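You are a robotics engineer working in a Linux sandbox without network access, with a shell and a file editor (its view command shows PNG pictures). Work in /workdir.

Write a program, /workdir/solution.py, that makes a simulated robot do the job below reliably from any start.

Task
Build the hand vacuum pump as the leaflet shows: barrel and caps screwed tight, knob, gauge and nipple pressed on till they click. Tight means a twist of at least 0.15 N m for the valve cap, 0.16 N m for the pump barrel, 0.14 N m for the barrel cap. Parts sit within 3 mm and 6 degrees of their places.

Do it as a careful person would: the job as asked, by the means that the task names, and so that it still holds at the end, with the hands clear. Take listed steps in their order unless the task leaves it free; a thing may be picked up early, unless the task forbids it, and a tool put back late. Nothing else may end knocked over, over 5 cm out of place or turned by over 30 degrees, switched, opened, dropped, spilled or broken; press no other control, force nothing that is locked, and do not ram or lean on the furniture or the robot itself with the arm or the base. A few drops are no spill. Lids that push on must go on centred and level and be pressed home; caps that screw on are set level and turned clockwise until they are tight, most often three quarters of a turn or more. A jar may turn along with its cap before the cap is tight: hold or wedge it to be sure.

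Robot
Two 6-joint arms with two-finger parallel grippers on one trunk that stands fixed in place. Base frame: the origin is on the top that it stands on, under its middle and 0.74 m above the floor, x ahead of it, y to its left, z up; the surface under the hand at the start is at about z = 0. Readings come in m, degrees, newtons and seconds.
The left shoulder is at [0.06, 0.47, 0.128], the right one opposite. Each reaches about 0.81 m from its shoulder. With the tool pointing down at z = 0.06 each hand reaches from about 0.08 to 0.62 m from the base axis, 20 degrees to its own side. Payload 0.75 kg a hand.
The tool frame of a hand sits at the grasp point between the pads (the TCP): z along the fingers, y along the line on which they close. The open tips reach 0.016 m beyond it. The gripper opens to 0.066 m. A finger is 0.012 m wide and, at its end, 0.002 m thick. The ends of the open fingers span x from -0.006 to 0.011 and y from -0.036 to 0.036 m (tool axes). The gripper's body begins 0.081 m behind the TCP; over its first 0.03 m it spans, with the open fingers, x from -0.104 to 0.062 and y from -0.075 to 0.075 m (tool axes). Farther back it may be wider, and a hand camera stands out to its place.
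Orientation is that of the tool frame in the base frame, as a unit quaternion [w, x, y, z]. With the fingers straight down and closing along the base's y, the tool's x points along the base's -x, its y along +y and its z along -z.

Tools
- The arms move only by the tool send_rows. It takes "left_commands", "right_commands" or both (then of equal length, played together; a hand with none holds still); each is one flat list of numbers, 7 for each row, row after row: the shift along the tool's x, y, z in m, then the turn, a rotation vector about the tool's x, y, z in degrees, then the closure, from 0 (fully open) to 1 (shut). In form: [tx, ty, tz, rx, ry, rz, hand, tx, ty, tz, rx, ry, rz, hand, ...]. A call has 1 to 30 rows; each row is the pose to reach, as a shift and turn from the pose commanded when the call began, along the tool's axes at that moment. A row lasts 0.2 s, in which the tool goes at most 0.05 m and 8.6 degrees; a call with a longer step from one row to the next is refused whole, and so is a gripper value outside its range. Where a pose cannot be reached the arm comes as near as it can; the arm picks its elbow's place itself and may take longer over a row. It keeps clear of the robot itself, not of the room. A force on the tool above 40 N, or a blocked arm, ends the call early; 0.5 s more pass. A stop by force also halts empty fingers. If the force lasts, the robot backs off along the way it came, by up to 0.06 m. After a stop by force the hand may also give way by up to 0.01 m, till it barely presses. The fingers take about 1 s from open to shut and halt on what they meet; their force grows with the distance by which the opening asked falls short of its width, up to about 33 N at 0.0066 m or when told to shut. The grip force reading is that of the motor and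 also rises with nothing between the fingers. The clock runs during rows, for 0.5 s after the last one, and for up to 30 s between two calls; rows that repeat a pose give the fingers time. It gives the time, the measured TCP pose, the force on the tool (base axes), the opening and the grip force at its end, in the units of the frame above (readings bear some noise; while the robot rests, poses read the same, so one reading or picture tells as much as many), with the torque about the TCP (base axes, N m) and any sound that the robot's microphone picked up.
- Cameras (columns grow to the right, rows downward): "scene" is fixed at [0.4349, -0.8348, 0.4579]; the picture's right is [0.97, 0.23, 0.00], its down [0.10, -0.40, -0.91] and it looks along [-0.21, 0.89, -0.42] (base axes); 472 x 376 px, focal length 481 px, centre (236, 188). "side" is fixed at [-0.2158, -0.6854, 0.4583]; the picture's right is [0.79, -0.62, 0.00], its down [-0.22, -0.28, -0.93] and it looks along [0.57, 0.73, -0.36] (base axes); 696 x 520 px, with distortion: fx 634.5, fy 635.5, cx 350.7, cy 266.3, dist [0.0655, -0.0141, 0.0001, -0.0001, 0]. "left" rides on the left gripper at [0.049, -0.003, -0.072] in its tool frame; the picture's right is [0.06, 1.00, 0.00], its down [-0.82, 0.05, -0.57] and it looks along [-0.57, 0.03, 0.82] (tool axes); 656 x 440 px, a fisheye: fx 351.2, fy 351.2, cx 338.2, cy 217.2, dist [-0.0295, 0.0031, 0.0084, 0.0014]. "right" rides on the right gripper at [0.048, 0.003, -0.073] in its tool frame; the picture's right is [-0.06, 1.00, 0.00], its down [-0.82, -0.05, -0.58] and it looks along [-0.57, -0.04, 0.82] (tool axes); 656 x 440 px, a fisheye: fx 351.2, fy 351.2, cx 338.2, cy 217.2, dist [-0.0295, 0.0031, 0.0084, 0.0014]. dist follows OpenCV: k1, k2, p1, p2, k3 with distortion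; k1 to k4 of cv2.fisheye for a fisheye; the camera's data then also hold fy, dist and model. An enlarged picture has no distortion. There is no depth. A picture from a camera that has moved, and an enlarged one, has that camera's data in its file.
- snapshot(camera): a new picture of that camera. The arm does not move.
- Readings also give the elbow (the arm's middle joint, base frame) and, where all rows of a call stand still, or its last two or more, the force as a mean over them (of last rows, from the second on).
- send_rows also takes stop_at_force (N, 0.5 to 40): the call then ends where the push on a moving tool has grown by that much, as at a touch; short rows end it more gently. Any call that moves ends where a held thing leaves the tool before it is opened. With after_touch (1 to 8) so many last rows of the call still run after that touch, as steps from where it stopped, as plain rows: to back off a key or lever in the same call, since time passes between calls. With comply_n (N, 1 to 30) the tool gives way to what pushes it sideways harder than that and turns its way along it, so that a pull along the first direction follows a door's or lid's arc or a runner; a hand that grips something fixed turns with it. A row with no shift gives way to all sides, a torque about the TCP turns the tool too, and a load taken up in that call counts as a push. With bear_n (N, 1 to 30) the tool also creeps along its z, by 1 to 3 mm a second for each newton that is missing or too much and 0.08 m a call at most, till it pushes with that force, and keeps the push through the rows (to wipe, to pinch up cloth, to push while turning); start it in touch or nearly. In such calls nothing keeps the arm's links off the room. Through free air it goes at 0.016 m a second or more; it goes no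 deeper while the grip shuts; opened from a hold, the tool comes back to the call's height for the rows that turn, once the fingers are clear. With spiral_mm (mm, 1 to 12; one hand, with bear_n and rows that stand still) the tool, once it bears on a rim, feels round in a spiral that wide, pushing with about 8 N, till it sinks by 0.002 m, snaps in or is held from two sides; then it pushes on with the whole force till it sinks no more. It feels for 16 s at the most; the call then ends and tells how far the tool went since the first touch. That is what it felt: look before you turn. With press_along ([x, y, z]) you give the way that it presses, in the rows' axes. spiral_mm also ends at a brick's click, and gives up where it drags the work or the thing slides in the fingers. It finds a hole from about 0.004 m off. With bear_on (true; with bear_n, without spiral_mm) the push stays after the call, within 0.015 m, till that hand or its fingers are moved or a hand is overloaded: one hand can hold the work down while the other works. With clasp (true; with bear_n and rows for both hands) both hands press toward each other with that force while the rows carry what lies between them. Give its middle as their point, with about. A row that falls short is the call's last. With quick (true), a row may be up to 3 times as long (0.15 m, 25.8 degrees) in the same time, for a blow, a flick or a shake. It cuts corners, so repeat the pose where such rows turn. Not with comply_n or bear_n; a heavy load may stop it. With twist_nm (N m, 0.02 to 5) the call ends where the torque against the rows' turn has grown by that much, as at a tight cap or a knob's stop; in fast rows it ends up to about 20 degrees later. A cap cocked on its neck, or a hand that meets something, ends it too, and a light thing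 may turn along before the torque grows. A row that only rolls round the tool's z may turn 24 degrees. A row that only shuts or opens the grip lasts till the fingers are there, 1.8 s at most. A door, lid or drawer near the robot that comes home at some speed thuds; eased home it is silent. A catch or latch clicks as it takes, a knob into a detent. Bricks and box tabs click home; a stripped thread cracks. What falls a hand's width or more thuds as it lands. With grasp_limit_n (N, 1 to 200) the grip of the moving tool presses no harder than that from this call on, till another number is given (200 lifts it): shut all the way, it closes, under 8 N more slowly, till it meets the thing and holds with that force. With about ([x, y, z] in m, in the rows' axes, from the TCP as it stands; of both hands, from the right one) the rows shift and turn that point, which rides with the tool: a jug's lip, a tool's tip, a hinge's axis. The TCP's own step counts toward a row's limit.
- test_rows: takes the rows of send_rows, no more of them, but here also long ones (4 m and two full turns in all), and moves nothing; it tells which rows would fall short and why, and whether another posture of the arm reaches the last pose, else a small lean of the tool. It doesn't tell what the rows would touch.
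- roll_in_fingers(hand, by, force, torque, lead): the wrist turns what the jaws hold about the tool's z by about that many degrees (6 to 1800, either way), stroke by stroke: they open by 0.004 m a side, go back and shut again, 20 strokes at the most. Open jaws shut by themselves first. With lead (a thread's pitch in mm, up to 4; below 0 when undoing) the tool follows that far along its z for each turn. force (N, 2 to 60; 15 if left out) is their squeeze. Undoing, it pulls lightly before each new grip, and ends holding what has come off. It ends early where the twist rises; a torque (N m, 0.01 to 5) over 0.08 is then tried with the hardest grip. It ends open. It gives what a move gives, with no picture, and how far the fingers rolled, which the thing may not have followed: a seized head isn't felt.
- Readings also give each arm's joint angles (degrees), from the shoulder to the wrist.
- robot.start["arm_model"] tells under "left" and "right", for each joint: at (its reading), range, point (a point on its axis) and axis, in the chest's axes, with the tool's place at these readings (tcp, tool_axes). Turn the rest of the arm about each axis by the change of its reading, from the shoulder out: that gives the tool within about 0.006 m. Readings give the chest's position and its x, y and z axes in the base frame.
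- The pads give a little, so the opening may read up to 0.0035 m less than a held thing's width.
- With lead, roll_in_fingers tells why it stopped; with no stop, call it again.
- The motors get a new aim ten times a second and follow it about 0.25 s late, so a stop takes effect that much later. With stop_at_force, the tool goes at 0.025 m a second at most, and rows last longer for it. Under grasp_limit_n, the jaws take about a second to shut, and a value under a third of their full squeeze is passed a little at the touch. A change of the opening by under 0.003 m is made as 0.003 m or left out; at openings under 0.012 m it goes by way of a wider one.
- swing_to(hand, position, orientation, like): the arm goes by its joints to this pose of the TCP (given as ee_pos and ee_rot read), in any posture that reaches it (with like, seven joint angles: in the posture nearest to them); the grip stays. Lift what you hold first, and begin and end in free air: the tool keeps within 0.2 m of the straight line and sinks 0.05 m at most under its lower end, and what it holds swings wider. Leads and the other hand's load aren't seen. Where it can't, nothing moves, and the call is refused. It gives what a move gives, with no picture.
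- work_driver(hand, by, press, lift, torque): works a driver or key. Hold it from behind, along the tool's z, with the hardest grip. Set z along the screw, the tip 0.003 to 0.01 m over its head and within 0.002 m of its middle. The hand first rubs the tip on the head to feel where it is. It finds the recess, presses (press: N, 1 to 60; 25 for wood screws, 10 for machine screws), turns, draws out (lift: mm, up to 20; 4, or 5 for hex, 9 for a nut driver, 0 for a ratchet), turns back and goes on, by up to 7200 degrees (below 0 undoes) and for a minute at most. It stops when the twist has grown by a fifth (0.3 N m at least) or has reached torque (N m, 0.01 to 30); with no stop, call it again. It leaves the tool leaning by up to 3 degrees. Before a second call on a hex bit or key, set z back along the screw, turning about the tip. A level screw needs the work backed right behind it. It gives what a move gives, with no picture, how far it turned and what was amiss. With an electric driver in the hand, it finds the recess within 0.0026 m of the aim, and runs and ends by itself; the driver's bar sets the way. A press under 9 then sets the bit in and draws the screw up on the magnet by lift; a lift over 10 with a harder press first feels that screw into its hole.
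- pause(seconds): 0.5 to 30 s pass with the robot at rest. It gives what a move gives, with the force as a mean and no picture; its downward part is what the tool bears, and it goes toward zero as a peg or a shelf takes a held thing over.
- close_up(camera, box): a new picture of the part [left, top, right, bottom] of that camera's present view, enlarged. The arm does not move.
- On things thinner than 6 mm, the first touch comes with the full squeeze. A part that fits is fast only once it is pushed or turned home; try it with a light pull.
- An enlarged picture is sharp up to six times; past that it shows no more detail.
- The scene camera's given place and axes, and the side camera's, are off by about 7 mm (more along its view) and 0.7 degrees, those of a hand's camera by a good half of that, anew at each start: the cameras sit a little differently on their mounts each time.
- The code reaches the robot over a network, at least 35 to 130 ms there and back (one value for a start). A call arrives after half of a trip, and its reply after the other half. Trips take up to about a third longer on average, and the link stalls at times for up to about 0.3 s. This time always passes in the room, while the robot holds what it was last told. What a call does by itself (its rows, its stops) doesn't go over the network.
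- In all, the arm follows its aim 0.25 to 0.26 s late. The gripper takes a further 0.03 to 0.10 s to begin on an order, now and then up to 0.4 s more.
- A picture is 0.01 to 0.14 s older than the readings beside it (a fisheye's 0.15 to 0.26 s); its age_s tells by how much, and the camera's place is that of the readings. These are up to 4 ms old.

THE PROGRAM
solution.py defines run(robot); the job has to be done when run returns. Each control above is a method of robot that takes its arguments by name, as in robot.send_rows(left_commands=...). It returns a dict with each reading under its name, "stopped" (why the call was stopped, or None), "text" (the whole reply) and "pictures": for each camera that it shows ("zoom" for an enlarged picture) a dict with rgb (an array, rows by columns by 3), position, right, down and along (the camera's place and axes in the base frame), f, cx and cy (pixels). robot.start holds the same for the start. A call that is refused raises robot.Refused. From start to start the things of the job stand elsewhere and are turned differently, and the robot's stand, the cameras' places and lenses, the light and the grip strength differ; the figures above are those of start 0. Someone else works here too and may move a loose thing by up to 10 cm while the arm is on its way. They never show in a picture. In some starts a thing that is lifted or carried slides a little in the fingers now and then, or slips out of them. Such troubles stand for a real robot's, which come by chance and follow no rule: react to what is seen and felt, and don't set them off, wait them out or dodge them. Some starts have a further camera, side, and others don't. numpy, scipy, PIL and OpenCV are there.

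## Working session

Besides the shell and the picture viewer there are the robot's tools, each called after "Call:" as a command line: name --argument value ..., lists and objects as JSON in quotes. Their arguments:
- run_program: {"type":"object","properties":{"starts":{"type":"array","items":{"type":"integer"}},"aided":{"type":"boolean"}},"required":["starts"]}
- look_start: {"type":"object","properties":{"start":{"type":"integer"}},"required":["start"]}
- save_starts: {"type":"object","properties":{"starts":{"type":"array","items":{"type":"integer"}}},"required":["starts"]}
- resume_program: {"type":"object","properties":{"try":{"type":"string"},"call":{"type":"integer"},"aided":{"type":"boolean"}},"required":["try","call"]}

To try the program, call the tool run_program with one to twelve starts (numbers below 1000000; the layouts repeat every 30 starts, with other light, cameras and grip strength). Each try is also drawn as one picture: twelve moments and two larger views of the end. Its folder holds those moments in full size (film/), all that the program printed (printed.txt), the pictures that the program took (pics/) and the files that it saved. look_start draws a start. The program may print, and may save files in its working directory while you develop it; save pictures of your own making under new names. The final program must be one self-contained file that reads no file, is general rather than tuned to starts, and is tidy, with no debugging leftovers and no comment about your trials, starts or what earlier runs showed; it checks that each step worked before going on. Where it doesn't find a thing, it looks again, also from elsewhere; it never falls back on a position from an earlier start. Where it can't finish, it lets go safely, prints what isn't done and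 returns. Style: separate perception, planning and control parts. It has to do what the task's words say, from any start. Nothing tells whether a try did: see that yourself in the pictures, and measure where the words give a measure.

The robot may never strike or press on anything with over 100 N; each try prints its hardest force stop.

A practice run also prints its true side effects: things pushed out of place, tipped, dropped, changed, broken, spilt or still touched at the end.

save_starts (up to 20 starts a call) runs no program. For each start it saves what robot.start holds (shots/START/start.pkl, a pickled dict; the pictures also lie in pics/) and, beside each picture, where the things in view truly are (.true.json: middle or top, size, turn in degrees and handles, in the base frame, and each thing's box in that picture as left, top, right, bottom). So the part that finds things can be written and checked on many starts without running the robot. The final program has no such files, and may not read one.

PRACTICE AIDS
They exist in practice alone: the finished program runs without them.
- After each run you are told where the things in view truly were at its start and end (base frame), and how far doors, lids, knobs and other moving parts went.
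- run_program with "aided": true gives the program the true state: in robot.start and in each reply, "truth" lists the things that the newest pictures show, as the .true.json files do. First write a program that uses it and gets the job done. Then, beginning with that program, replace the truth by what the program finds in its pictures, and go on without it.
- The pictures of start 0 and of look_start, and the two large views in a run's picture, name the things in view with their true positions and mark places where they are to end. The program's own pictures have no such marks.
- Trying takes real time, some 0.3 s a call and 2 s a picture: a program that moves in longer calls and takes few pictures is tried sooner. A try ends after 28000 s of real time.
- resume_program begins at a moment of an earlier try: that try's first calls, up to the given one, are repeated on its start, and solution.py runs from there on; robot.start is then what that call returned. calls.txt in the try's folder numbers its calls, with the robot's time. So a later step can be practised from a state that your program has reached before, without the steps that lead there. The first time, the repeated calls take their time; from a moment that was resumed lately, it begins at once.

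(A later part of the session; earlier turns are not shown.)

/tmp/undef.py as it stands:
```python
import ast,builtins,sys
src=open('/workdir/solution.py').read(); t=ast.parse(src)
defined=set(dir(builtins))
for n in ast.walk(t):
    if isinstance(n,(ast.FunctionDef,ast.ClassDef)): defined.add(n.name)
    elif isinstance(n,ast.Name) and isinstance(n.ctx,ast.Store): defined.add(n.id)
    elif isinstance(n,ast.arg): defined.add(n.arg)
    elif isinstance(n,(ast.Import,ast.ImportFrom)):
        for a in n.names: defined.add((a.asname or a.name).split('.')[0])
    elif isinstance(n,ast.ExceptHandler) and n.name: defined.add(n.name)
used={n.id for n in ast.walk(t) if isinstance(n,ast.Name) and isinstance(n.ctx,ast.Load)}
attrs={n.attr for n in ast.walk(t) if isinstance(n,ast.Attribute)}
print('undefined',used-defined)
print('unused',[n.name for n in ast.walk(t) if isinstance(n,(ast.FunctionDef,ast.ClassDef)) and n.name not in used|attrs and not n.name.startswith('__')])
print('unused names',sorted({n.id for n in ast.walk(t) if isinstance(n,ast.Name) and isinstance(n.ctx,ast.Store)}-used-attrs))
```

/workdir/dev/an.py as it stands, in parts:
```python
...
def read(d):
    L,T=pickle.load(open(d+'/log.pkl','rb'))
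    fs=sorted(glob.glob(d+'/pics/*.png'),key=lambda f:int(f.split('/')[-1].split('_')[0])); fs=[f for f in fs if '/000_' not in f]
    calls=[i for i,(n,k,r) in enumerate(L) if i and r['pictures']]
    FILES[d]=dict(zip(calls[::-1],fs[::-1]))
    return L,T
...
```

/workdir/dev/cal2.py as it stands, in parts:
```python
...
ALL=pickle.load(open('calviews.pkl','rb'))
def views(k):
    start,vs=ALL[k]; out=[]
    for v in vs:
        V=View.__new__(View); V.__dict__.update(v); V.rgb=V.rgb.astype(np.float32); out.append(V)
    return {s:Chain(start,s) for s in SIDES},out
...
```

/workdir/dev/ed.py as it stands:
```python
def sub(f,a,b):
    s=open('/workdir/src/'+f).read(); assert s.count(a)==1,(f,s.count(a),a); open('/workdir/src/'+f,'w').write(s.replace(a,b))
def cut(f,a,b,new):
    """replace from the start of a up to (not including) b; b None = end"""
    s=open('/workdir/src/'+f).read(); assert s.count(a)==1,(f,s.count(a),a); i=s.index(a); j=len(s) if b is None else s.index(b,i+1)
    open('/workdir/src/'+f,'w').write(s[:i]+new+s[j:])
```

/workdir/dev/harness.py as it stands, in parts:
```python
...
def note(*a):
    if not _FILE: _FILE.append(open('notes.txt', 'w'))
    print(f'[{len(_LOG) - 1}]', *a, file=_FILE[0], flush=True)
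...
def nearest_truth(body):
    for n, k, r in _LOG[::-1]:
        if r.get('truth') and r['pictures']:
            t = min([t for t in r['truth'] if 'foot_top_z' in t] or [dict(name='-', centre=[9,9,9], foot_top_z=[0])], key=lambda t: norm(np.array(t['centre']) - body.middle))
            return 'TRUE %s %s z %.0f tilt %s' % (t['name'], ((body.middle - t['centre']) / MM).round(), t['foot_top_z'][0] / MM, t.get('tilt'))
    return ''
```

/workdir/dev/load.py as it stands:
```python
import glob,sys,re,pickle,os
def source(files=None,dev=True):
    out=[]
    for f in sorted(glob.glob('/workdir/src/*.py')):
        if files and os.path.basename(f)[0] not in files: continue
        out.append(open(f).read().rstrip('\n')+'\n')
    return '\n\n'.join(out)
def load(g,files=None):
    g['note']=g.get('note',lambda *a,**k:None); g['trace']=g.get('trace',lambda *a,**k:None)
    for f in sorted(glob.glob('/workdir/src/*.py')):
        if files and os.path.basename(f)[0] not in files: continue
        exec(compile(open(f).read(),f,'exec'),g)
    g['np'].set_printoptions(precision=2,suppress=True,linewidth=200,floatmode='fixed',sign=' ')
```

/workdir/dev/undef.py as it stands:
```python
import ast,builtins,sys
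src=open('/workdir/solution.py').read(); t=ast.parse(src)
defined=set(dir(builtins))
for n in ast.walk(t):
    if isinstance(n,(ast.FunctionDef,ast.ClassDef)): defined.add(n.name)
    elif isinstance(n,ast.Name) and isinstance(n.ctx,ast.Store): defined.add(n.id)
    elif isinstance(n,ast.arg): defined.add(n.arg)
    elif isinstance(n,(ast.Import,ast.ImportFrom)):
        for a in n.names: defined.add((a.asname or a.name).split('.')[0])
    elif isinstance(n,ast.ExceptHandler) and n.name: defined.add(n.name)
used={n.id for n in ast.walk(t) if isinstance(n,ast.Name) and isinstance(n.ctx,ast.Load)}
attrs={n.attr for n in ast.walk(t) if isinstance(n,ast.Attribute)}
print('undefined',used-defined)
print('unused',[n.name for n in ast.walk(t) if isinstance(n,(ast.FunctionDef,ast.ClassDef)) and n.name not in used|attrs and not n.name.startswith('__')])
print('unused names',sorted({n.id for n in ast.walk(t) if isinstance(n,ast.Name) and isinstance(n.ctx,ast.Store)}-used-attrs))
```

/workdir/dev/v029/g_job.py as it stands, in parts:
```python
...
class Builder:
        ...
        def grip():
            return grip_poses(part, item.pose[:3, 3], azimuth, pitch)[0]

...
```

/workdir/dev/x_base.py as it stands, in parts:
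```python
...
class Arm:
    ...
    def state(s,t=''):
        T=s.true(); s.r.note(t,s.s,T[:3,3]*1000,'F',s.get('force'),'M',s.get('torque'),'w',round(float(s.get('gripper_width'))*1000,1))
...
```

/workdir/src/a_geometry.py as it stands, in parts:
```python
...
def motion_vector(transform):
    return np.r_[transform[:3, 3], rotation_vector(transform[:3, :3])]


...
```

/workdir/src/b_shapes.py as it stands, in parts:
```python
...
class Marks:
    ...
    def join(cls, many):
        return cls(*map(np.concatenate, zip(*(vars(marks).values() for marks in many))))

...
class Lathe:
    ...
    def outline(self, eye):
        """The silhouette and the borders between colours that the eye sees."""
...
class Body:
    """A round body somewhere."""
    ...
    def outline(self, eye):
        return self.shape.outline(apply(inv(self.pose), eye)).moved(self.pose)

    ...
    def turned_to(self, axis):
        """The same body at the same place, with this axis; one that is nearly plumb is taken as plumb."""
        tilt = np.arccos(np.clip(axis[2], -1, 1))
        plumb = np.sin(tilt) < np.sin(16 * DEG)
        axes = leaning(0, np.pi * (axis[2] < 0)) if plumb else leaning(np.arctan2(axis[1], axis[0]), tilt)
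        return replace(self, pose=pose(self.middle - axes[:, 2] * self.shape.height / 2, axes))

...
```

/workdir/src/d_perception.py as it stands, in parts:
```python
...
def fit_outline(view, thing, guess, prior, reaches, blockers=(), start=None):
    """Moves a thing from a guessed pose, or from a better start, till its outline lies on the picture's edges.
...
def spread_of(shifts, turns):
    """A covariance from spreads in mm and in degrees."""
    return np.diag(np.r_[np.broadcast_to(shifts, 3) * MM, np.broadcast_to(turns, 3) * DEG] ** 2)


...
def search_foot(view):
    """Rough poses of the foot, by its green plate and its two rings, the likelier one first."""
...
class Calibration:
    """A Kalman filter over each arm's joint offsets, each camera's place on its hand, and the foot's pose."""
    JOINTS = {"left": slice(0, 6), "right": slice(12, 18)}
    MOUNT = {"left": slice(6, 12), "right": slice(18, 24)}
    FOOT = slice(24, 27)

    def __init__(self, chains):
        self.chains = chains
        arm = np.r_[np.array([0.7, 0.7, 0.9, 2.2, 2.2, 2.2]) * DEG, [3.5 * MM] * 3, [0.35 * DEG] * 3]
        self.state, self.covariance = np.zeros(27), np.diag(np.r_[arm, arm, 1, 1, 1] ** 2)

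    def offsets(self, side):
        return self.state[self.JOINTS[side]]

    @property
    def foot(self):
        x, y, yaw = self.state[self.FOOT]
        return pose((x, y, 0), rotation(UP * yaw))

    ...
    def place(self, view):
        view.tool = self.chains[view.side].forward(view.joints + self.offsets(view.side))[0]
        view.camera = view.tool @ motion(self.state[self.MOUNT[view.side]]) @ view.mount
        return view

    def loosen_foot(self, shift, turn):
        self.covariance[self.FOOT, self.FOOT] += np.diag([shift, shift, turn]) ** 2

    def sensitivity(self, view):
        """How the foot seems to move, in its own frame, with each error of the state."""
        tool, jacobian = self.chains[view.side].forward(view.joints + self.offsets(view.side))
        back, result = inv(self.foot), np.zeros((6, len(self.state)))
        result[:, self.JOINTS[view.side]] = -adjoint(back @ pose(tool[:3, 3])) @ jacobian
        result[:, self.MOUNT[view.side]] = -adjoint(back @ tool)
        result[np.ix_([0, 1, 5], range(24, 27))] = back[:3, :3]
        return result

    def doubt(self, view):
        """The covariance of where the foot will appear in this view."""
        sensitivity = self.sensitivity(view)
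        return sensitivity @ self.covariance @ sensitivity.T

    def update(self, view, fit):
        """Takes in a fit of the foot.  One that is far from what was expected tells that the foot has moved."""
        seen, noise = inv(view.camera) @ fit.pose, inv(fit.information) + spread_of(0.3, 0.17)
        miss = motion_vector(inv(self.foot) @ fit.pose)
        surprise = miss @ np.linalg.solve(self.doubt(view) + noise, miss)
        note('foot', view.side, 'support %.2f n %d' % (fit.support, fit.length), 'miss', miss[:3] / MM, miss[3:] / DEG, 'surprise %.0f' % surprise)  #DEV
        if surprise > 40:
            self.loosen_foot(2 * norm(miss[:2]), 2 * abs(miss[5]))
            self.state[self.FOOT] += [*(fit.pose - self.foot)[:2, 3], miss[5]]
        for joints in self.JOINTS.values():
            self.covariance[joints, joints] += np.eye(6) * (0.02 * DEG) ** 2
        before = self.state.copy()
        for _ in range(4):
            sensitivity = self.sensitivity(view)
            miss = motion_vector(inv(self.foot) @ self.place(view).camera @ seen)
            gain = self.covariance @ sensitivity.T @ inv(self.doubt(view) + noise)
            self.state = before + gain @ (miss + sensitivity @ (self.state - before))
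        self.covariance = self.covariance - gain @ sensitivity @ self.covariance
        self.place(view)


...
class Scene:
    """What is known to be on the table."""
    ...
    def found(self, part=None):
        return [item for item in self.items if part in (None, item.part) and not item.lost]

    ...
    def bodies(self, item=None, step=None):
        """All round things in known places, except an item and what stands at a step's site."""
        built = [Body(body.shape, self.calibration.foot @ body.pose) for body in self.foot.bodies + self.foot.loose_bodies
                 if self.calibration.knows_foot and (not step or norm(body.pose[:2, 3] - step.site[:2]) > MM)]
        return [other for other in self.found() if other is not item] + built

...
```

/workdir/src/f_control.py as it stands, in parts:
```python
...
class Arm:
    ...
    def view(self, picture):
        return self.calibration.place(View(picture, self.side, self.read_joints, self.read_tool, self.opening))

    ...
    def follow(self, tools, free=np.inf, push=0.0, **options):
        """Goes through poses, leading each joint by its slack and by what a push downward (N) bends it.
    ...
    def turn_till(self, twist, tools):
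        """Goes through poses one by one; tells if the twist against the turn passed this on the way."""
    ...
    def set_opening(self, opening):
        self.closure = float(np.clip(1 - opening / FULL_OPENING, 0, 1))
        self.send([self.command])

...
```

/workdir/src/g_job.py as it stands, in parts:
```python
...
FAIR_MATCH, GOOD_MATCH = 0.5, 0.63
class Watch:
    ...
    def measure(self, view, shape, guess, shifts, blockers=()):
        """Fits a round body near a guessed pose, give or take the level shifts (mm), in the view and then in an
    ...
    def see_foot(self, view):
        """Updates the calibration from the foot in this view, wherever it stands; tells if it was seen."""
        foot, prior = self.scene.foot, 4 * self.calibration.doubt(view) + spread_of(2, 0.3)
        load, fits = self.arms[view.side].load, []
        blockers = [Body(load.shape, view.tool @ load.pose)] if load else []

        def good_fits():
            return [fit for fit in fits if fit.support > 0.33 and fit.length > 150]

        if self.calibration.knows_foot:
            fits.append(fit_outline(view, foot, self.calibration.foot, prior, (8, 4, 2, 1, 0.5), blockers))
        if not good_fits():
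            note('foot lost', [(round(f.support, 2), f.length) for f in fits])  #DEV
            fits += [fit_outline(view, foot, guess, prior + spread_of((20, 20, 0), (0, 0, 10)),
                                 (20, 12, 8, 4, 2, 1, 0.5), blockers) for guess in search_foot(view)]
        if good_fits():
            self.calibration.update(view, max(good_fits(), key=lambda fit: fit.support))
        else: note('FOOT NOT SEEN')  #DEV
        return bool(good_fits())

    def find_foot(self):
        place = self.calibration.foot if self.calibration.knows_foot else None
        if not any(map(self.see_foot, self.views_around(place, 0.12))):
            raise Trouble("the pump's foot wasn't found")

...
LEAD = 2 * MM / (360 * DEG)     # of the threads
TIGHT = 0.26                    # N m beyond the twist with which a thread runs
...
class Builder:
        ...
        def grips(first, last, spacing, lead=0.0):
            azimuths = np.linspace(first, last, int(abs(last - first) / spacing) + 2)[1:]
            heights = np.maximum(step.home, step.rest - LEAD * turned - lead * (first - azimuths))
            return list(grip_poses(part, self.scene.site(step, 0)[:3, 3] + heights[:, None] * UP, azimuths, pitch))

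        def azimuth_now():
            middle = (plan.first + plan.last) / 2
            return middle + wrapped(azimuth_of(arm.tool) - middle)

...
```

```bash
cd /workdir/dev; cat ed.py; cat > e1.py <<'E'
from ed import *
sub('d_perception','''        arm = np.r_[np.array([0.7, 0.7, 0.9, 2.2, 2.2, 2.2]) * DEG, [3.5 * MM] * 3, [0.35 * DEG] * 3]
        self.state, self.covariance = np.zeros(27), np.diag(np.r_[arm, arm, 1, 1, 1] ** 2)
''','''        self.state, self.covariance = np.zeros(27), np.diag(np.r_[self.ARM_SPREAD, self.ARM_SPREAD, 1, 1, 1] ** 2)
''')
sub('d_perception','''    FOOT = slice(24, 27)
''','''    FOOT = slice(24, 27)
    ARM_SPREAD = np.r_[np.array([0.7, 0.7, 0.9, 2.2, 2.2, 2.2]) * DEG, [3.5 * MM] * 3, [0.35 * DEG] * 3]
''')
sub('d_perception','''    def sensitivity(self, view):''','''    def loosen_arm(self, side):
        entries = np.r_[self.JOINTS[side], self.MOUNT[side]]
        self.covariance[entries, entries] += self.ARM_SPREAD ** 2

    def sensitivity(self, view):''')
cut('d_perception','''        """Takes in a fit of the foot.  One that is far''','''        for joints in self.JOINTS.values():''','''        """Takes in a fit of the foot.  One that is far from what was expected tells that the foot has moved,
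        or, if it is off the table's plane, that the arm's calibration is wrong."""
        seen, noise = inv(view.camera) @ fit.pose, inv(fit.information) + spread_of(0.3, 0.17)
        miss = motion_vector(inv(self.foot) @ fit.pose)

        def surprise(entries):
            return miss[entries] @ np.linalg.solve((self.doubt(view) + noise)[entries, entries], miss[entries])

        note('foot', view.side, 'support %.2f n %d' % (fit.support, fit.length), 'miss', miss[:3] / MM, miss[3:] / DEG, 'surprise %.0f %.0f' % (surprise(slice(6)), surprise(slice(2, 5))))  #DEV
        if surprise(slice(2, 5)) > 90:
            self.loosen_arm(view.side)
        if surprise(slice(6)) > 50:
            self.loosen_foot(2 * norm(miss[:2]), 2 * abs(miss[5]))
            self.state[self.FOOT] += [*(fit.pose - self.foot)[:2, 3], miss[5]]
''')
cut('g_job','''        foot, prior = self.scene.foot, 4 *''','''    def find_foot(self):''','''        prior, load = 4 * self.calibration.doubt(view) + spread_of(2, 0.3), self.arms[view.side].load
        blockers = [Body(load.shape, view.tool @ load.pose)] if load else []
        best = max(foot_fits(view, self.scene.foot, self.calibration, prior, blockers), key=lambda fit: fit.support, default=None)
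        if best: self.calibration.update(view, best)
        return bool(best)

''')
E
echo
```

```text
def sub(f,a,b):
    s=open('/workdir/src/'+f).read(); assert s.count(a)==1,(f,s.count(a),a); open('/workdir/src/'+f,'w').write(s.replace(a,b))
def cut(f,a,b,new):
    """replace from the start of a up to (not including) b; b None = end"""
    s=open('/workdir/src/'+f).read(); assert s.count(a)==1,(f,s.count(a),a); i=s.index(a); j=len(s) if b is None else s.index(b,i+1)
    open('/workdir/src/'+f,'w').write(s[:i]+new+s[j:])
```

```bash
cd /workdir/dev; sed -i "s/sub('d_perception'/sub('d_perception.py'/; s/cut('d_perception'/cut('d_perception.py'/" e1.py; python3 - <<'E'
s=open('e1.py').read(); s=s[:s.index("cut('g_job'")]
s+=r'''
cut('g_job.py',"        foot, prior = self.scene.foot, 4 *","    def find_foot(self):","""        load = self.arms[view.side].load
        fit = fit_foot(view, self.scene, [Body(load.shape, view.tool @ load.pose)] if load else [])
        if fit:
            self.calibration.update(view, fit)
        else: note('FOOT NOT SEEN')  #DEV
        return fit is not None

""")
sub('d_perception.py',"class Calibration:",\'\'\'def fit_foot(view, scene, blockers):
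    """The best fit of the foot, or None.  Unless it shows clearly where it is expected, it is sought all over."""
    guesses = [scene.calibration.foot] if scene.calibration.knows_foot else []
    prior, reaches = 4 * scene.calibration.doubt(view) + spread_of(2, 0.3), (20, 12, 8, 4, 2, 1, 0.5)
    fits = [fit_outline(view, scene.foot, guess, prior, reaches[2:], blockers) for guess in guesses]
    support = fits[0].support if fits else 0
    if support < 0.5:
        prior = prior + spread_of((20, 20, 0), (0, 0, 10))
        others = [fit_outline(view, scene.foot, guess, prior, reaches, blockers) for guess in guesses + search_foot(view)]
        note('foot weak', [(round(float(f.support), 2), f.length) for f in fits + others])  #DEV
        fits += [fit for fit in others if fit.support > support + 0.06]
    good = [fit for fit in fits if fit.support > 0.34 and fit.length > 150]
    return max(good, key=lambda fit: fit.support, default=None)


class Calibration:\'\'\')
cut('g_job.py',"            for axis in (rough.axis, -rough.axis):","        for _, body in sorted(found",\'\'\'            ends = [self.measure(view, item.shape, rough.turned_to(axis).pose, (6, 6, 5), self.scene.bodies())
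                    for axis in (rough.axis, -rough.axis)]
            for body, match in ends: note('stray', item.part.name, 'match %.2f' % match, len(body.outline(view.eye)), body.middle / MM, body.axis, nearest_truth(body)) if match > FAIR_MATCH else 0  #DEV
            # A mouth that faces the camera adds to the outline, so the end that explains more of it is the right one.
            body, match = max(ends, key=lambda end: (end[1] + 0.02 * end[0].axis[2]) * len(end[0].outline(view.eye)) ** 0.5)
            if match > GOOD_MATCH:
                found.append((match + 0.03 * abs(body.axis[2]), body))
\'\'\')
cut('g_job.py',"        gripped, tight, running = True","        arm.follow(grips(azimuth_now(), plan.entry, swing))",\'\'\'        tight, running, stalls = False, [0.14], 0
        while not tight and turned < 6.5 * 360 * DEG and stalls < 6:
            arm.follow(grips(azimuth_now(), plan.first, swing))
            if not arm.grip(part):
                arm.set_opening(part.opening)
                break
            start = azimuth_now()
            stop = arm.follow(grips(start, plan.last, stroke, LEAD), free=0, twist_nm=0.12)
            turned += start - azimuth_now()
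            note('  stroke', '%.0f' % (turned / DEG), 'twist %.2f' % arm.twist, 'w %.1f' % (arm.opening / MM), (arm.tool - grips(azimuth_now(), azimuth_now(), 1)[0])[:3, 3] / MM, stop)  #DEV
            if stop:
                end = max(plan.last - 4 * DEG, azimuth_now() - 27 * DEG)
                twist = np.median(running) + max(TIGHT - 0.02 * stalls, 0.2)
                tight, stalls = arm.turn_till(twist, grips(azimuth_now(), end, 3 * DEG)), stalls + 1
                if tight: note('TIGHT', part.name, 'turned %.0f twist %.2f running %.2f' % (turned / DEG, arm.twist, np.median(running)))  #DEV
            else:
                running.append(arm.twist)
            arm.set_opening(part.opening)
\'\'\')
sub('g_job.py',"ATTEMPTS = 8 ","ATTEMPTS = 12")
'''.replace("\\'","'")
open('e1.py','w').write(s)
E
PYTHONPATH=. python3 e1.py && cd .. && python3 dev/build.py && python3 dev/undef.py; grep -n "ATTEMPTS =" -A3 src/g_job.py
```

```text
2100 lines
undefined set()
unused ['truth']
unused names ['_']
216:ATTEMPTS = 12                   # at each step
217-HOME = 2.5 * MM                 # how much too high a part that is home may seem
218-LEAD = 2 * MM / (360 * DEG)     # of the threads
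219-TIGHT = 0.26                    # N m beyond the twist with which a thread runs
```

```bash
cd /workdir/dev; cat > cal3.py <<'E'
from cal2 import *
import an
N=[]
an.note=lambda *a:N.append(a)
for k in list(ALL)[int(sys.argv[1])::2]:
    chains,vs=views(k); cal=Calibration(chains); sc=Scene(cal); N.clear(); t=time.time()
    for v in vs:
        fit=fit_foot(cal.place(v),sc,[])
        if fit: cal.update(v,fit)
    print(k,' '.join(a[2].split()[1][1:]+':'+a[-1][9:].replace(' ','/') for a in N if a[0]=='foot'),'%.0fs'%(time.time()-t),flush=True)
E
export OMP_NUM_THREADS=1; python3 cal3.py 0 > o0.txt & python3 cal3.py 1 > o1.txt; wait; cat o0.txt o1.txt
```

```text
38 .60:8/0 .58:1/1 .61:5/1 .55:5/1 .55:1/0 .60:1/0 .61:2/2 .65:5/1 .55:1/1 .58:3/2 .58:2/1 .54:8/5 .59:3/0 2s
61 .78:1/1 .64:8/7 .60:4/2 .55:3/2 .60:3/1 .65:7/7 .56:1/1 .47:1/1 .50:6/2 .52:10/4 .53:2/1 .57:3/1 .58:1/1 3s
65 .63:10/3 .65:4/1 .58:5/4 .60:4/2 .62:1/0 .57:8/2 .64:2/2 .51:10/3 .41:8/3 .51:6/1 .53:0/0 .54:7/6 .59:4/3 2s
62 .68:3/2 .60:3/2 .58:3/2 .58:6/6 .59:1/1 .59:7/5 .57:4/3 .50:9/1 .56:9/2 .61:3/2 .59:1/0 .52:2/0 .64:6/3 2s
69 .71:2/2 .64:2/1 .63:2/1 .54:10/4 .56:2/2 .58:5/3 .57:6/5 .46:13/4 .45:31/26 .58:21/10 .61:18/18 .59:6/1 .57:6/3 5s
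72 .63:2/2 .68:4/3 .66:2/1 .56:9/4 .63:2/1 .61:5/3 .56:4/4 .50:5/2 .50:3/1 .56:11/5 .58:3/2 .59:2/2 .69:5/3 2s
78 .63:7/3 .59:4/3 .60:5/2 .55:5/3 .59:1/1 .60:3/1 .57:1/1 .58:15/2 .49:13/9 .57:23/5 .59:10/5 .64:2/2 .63:3/1 3s
86 .63:6/3 .62:9/6 .58:11/7 .55:10/4 .61:3/1 .55:2/1 .55:1/0 .61:7/1 .60:5/3 .51:3/2 .55:3/0 .56:5/2 .57:8/3 3s
89 .69:7/3 .65:8/3 .63:5/3 .56:15/2 .61:8/1 .57:5/1 .63:3/2 .52:1/0 .44:14/11 .57:20/7 .62:13/7 .60:9/6 .63:8/4 3s
91 .76:1/1 .63:4/2 .55:5/3 .58:5/3 .61:5/2 .60:8/8 .57:1/1 .53:2/1 .56:23/13 .54:5/2 .55:5/1 .57:4/3 .61:3/2 2s
95 .63:7/1 .64:1/1 .59:3/1 .59:1/1 .62:1/1 .56:6/3 .58:3/2 .51:9/3 .48:9/2 .55:5/1 .55:2/0 .58:10/5 .60:4/4 2s
99 .71:4/4 .63:3/3 .63:1/0 .55:3/2 .56:3/2 .58:6/5 .52:5/4 .49:16/5 .47:36/26 .55:16/7 .61:23/20 .59:4/0 .57:7/4 3s
104 .61:6/3 .65:2/1 .57:7/6 .56:4/3 .58:3/1 .53:6/2 .57:8/4 .53:10/1 .45:6/5 .57:14/1 .67:3/2 .62:1/1 .63:3/2 3s
111 .76:11/11 .69:5/1 .59:9/7 .55:8/5 .57:5/2 .56:4/2 .63:4/3 .45:5/2 .45:38/31 .60:14/12 .61:10/8 .58:11/4 .62:7/3 3s
115 .65:2/1 .64:4/3 .59:5/3 .57:11/2 .63:2/1 .60:12/8 .61:6/4 .58:5/1 .43:14/9 .59:17/2 .61:4/2 .55:7/0 .49:3/3 4s
121 .73:2/2 .63:13/3 .59:4/3 .56:8/2 .58:4/1 .60:7/6 .55:2/1 .51:4/1 .52:3/0 .54:7/2 .54:2/1 .58:2/1 .58:1/1 3s
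40 .61:3/3 .57:2/1 .62:1/1 .52:3/2 .58:2/1 .58:8/8 .50:5/4 .51:3/0 .63:2/2 .56:4/3 .56:6/1 .56:6/6 .62:1/0 2s
63 .66:4/3 .62:6/5 .61:12/5 .56:10/7 .61:2/1 .60:8/4 .62:4/3 .50:2/0 .56:5/1 .56:1/0 .63:2/0 .57:7/5 .54:4/2 2s
60 .66:14/12 .65:13/6 .59:3/3 .56:6/6 .64:5/3 .57:4/2 .63:2/2 .48:9/4 .60:15/8 .54:7/6 .55:9/4 .57:9/6 .62:27/11 3s
66 .60:15/6 .51:5/5 .55:5/1 .58:8/1 .58:4/1 .58:5/5 .63:3/2 .54:7/3 .44:8/7 .53:10/5 .56:11/0 .60:7/1 .66:3/2 2s
70 .59:1/1 .55:2/1 .58:3/1 .54:4/3 .57:2/1 .58:8/7 .52:3/3 1s
77 .64:8/4 .57:10/1 .56:3/2 .57:3/2 .57:2/2 .58:3/1 .60:1/1 .51:9/1 .46:6/4 .52:13/4 .58:7/4 .54:1/1 .56:4/4 4s
84 .60:4/1 .57:3/0 .53:2/2 .51:11/9 .55:12/4 .54:11/8 .49:2/1 .52:5/2 .56:12/5 .55:1/1 .57:6/3 .57:2/2 .61:3/2 3s
88 .51:6/5 .64:23/15 .57:44/36 .62:22/9 .55:8/5 .57:5/3 .59:4/2 .55:11/5 .45:4/2 .53:6/2 .56:1/1 .57:10/4 .54:3/1 3s
101 .62:2/0 .60:3/3 .52:6/5 .52:6/4 .60:11/2 .55:7/5 .61:2/1 .59:1/0 .56:3/2 .58:3/1 .67:3/1 .58:4/3 .59:3/2 2s
93 .64:2/1 .60:7/7 .61:7/4 .58:4/4 .61:8/1 .60:6/2 .54:2/1 .52:2/0 .54:2/2 .58:2/1 .63:2/1 .59:4/2 .56:6/3 3s
97 .59:17/14 .60:5/4 .55:5/3 .52:18/15 .59:0/0 .51:3/1 .53:1/1 .61:9/3 .61:4/0 .53:5/1 .58:1/1 .55:3/1 .63:12/4 2s
102 .62:1/1 .66:4/3 .64:3/3 .54:8/6 .61:1/0 .61:5/2 .50:3/2 .48:2/1 .51:9/1 .59:4/2 .61:5/3 .57:2/1 .69:7/6 3s
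107 .66:6/2 .62:3/3 .58:1/1 .54:5/4 .59:4/1 .59:5/1 .63:2/2 .54:7/0 .49:8/5 .57:22/8 .61:9/5 .58:2/1 .60:4/3 3s
113 .61:4/3 .58:4/2 .61:2/1 .54:10/6 .55:5/1 .54:12/10 .59:9/3 .49:8/0 .46:4/1 .55:11/6 .62:9/3 .54:5/5 .64:1/0 3s
118 .50:3/3 .62:13/7 .56:21/19 .58:20/6 .53:1/1 .58:7/3 .57:7/5 .46:22/7 .50:6/4 .59:5/3 .58:7/3 .59:4/2 .58:8/1 3s
125 .57:10/3 .58:3/2 .53:1/0 .56:3/0 .59:1/0 .53:4/3 .52:5/3 .57:13/3 .49:7/5 .58:9/2 .58:1/0 .63:9/6 .63:5/4 2s
```

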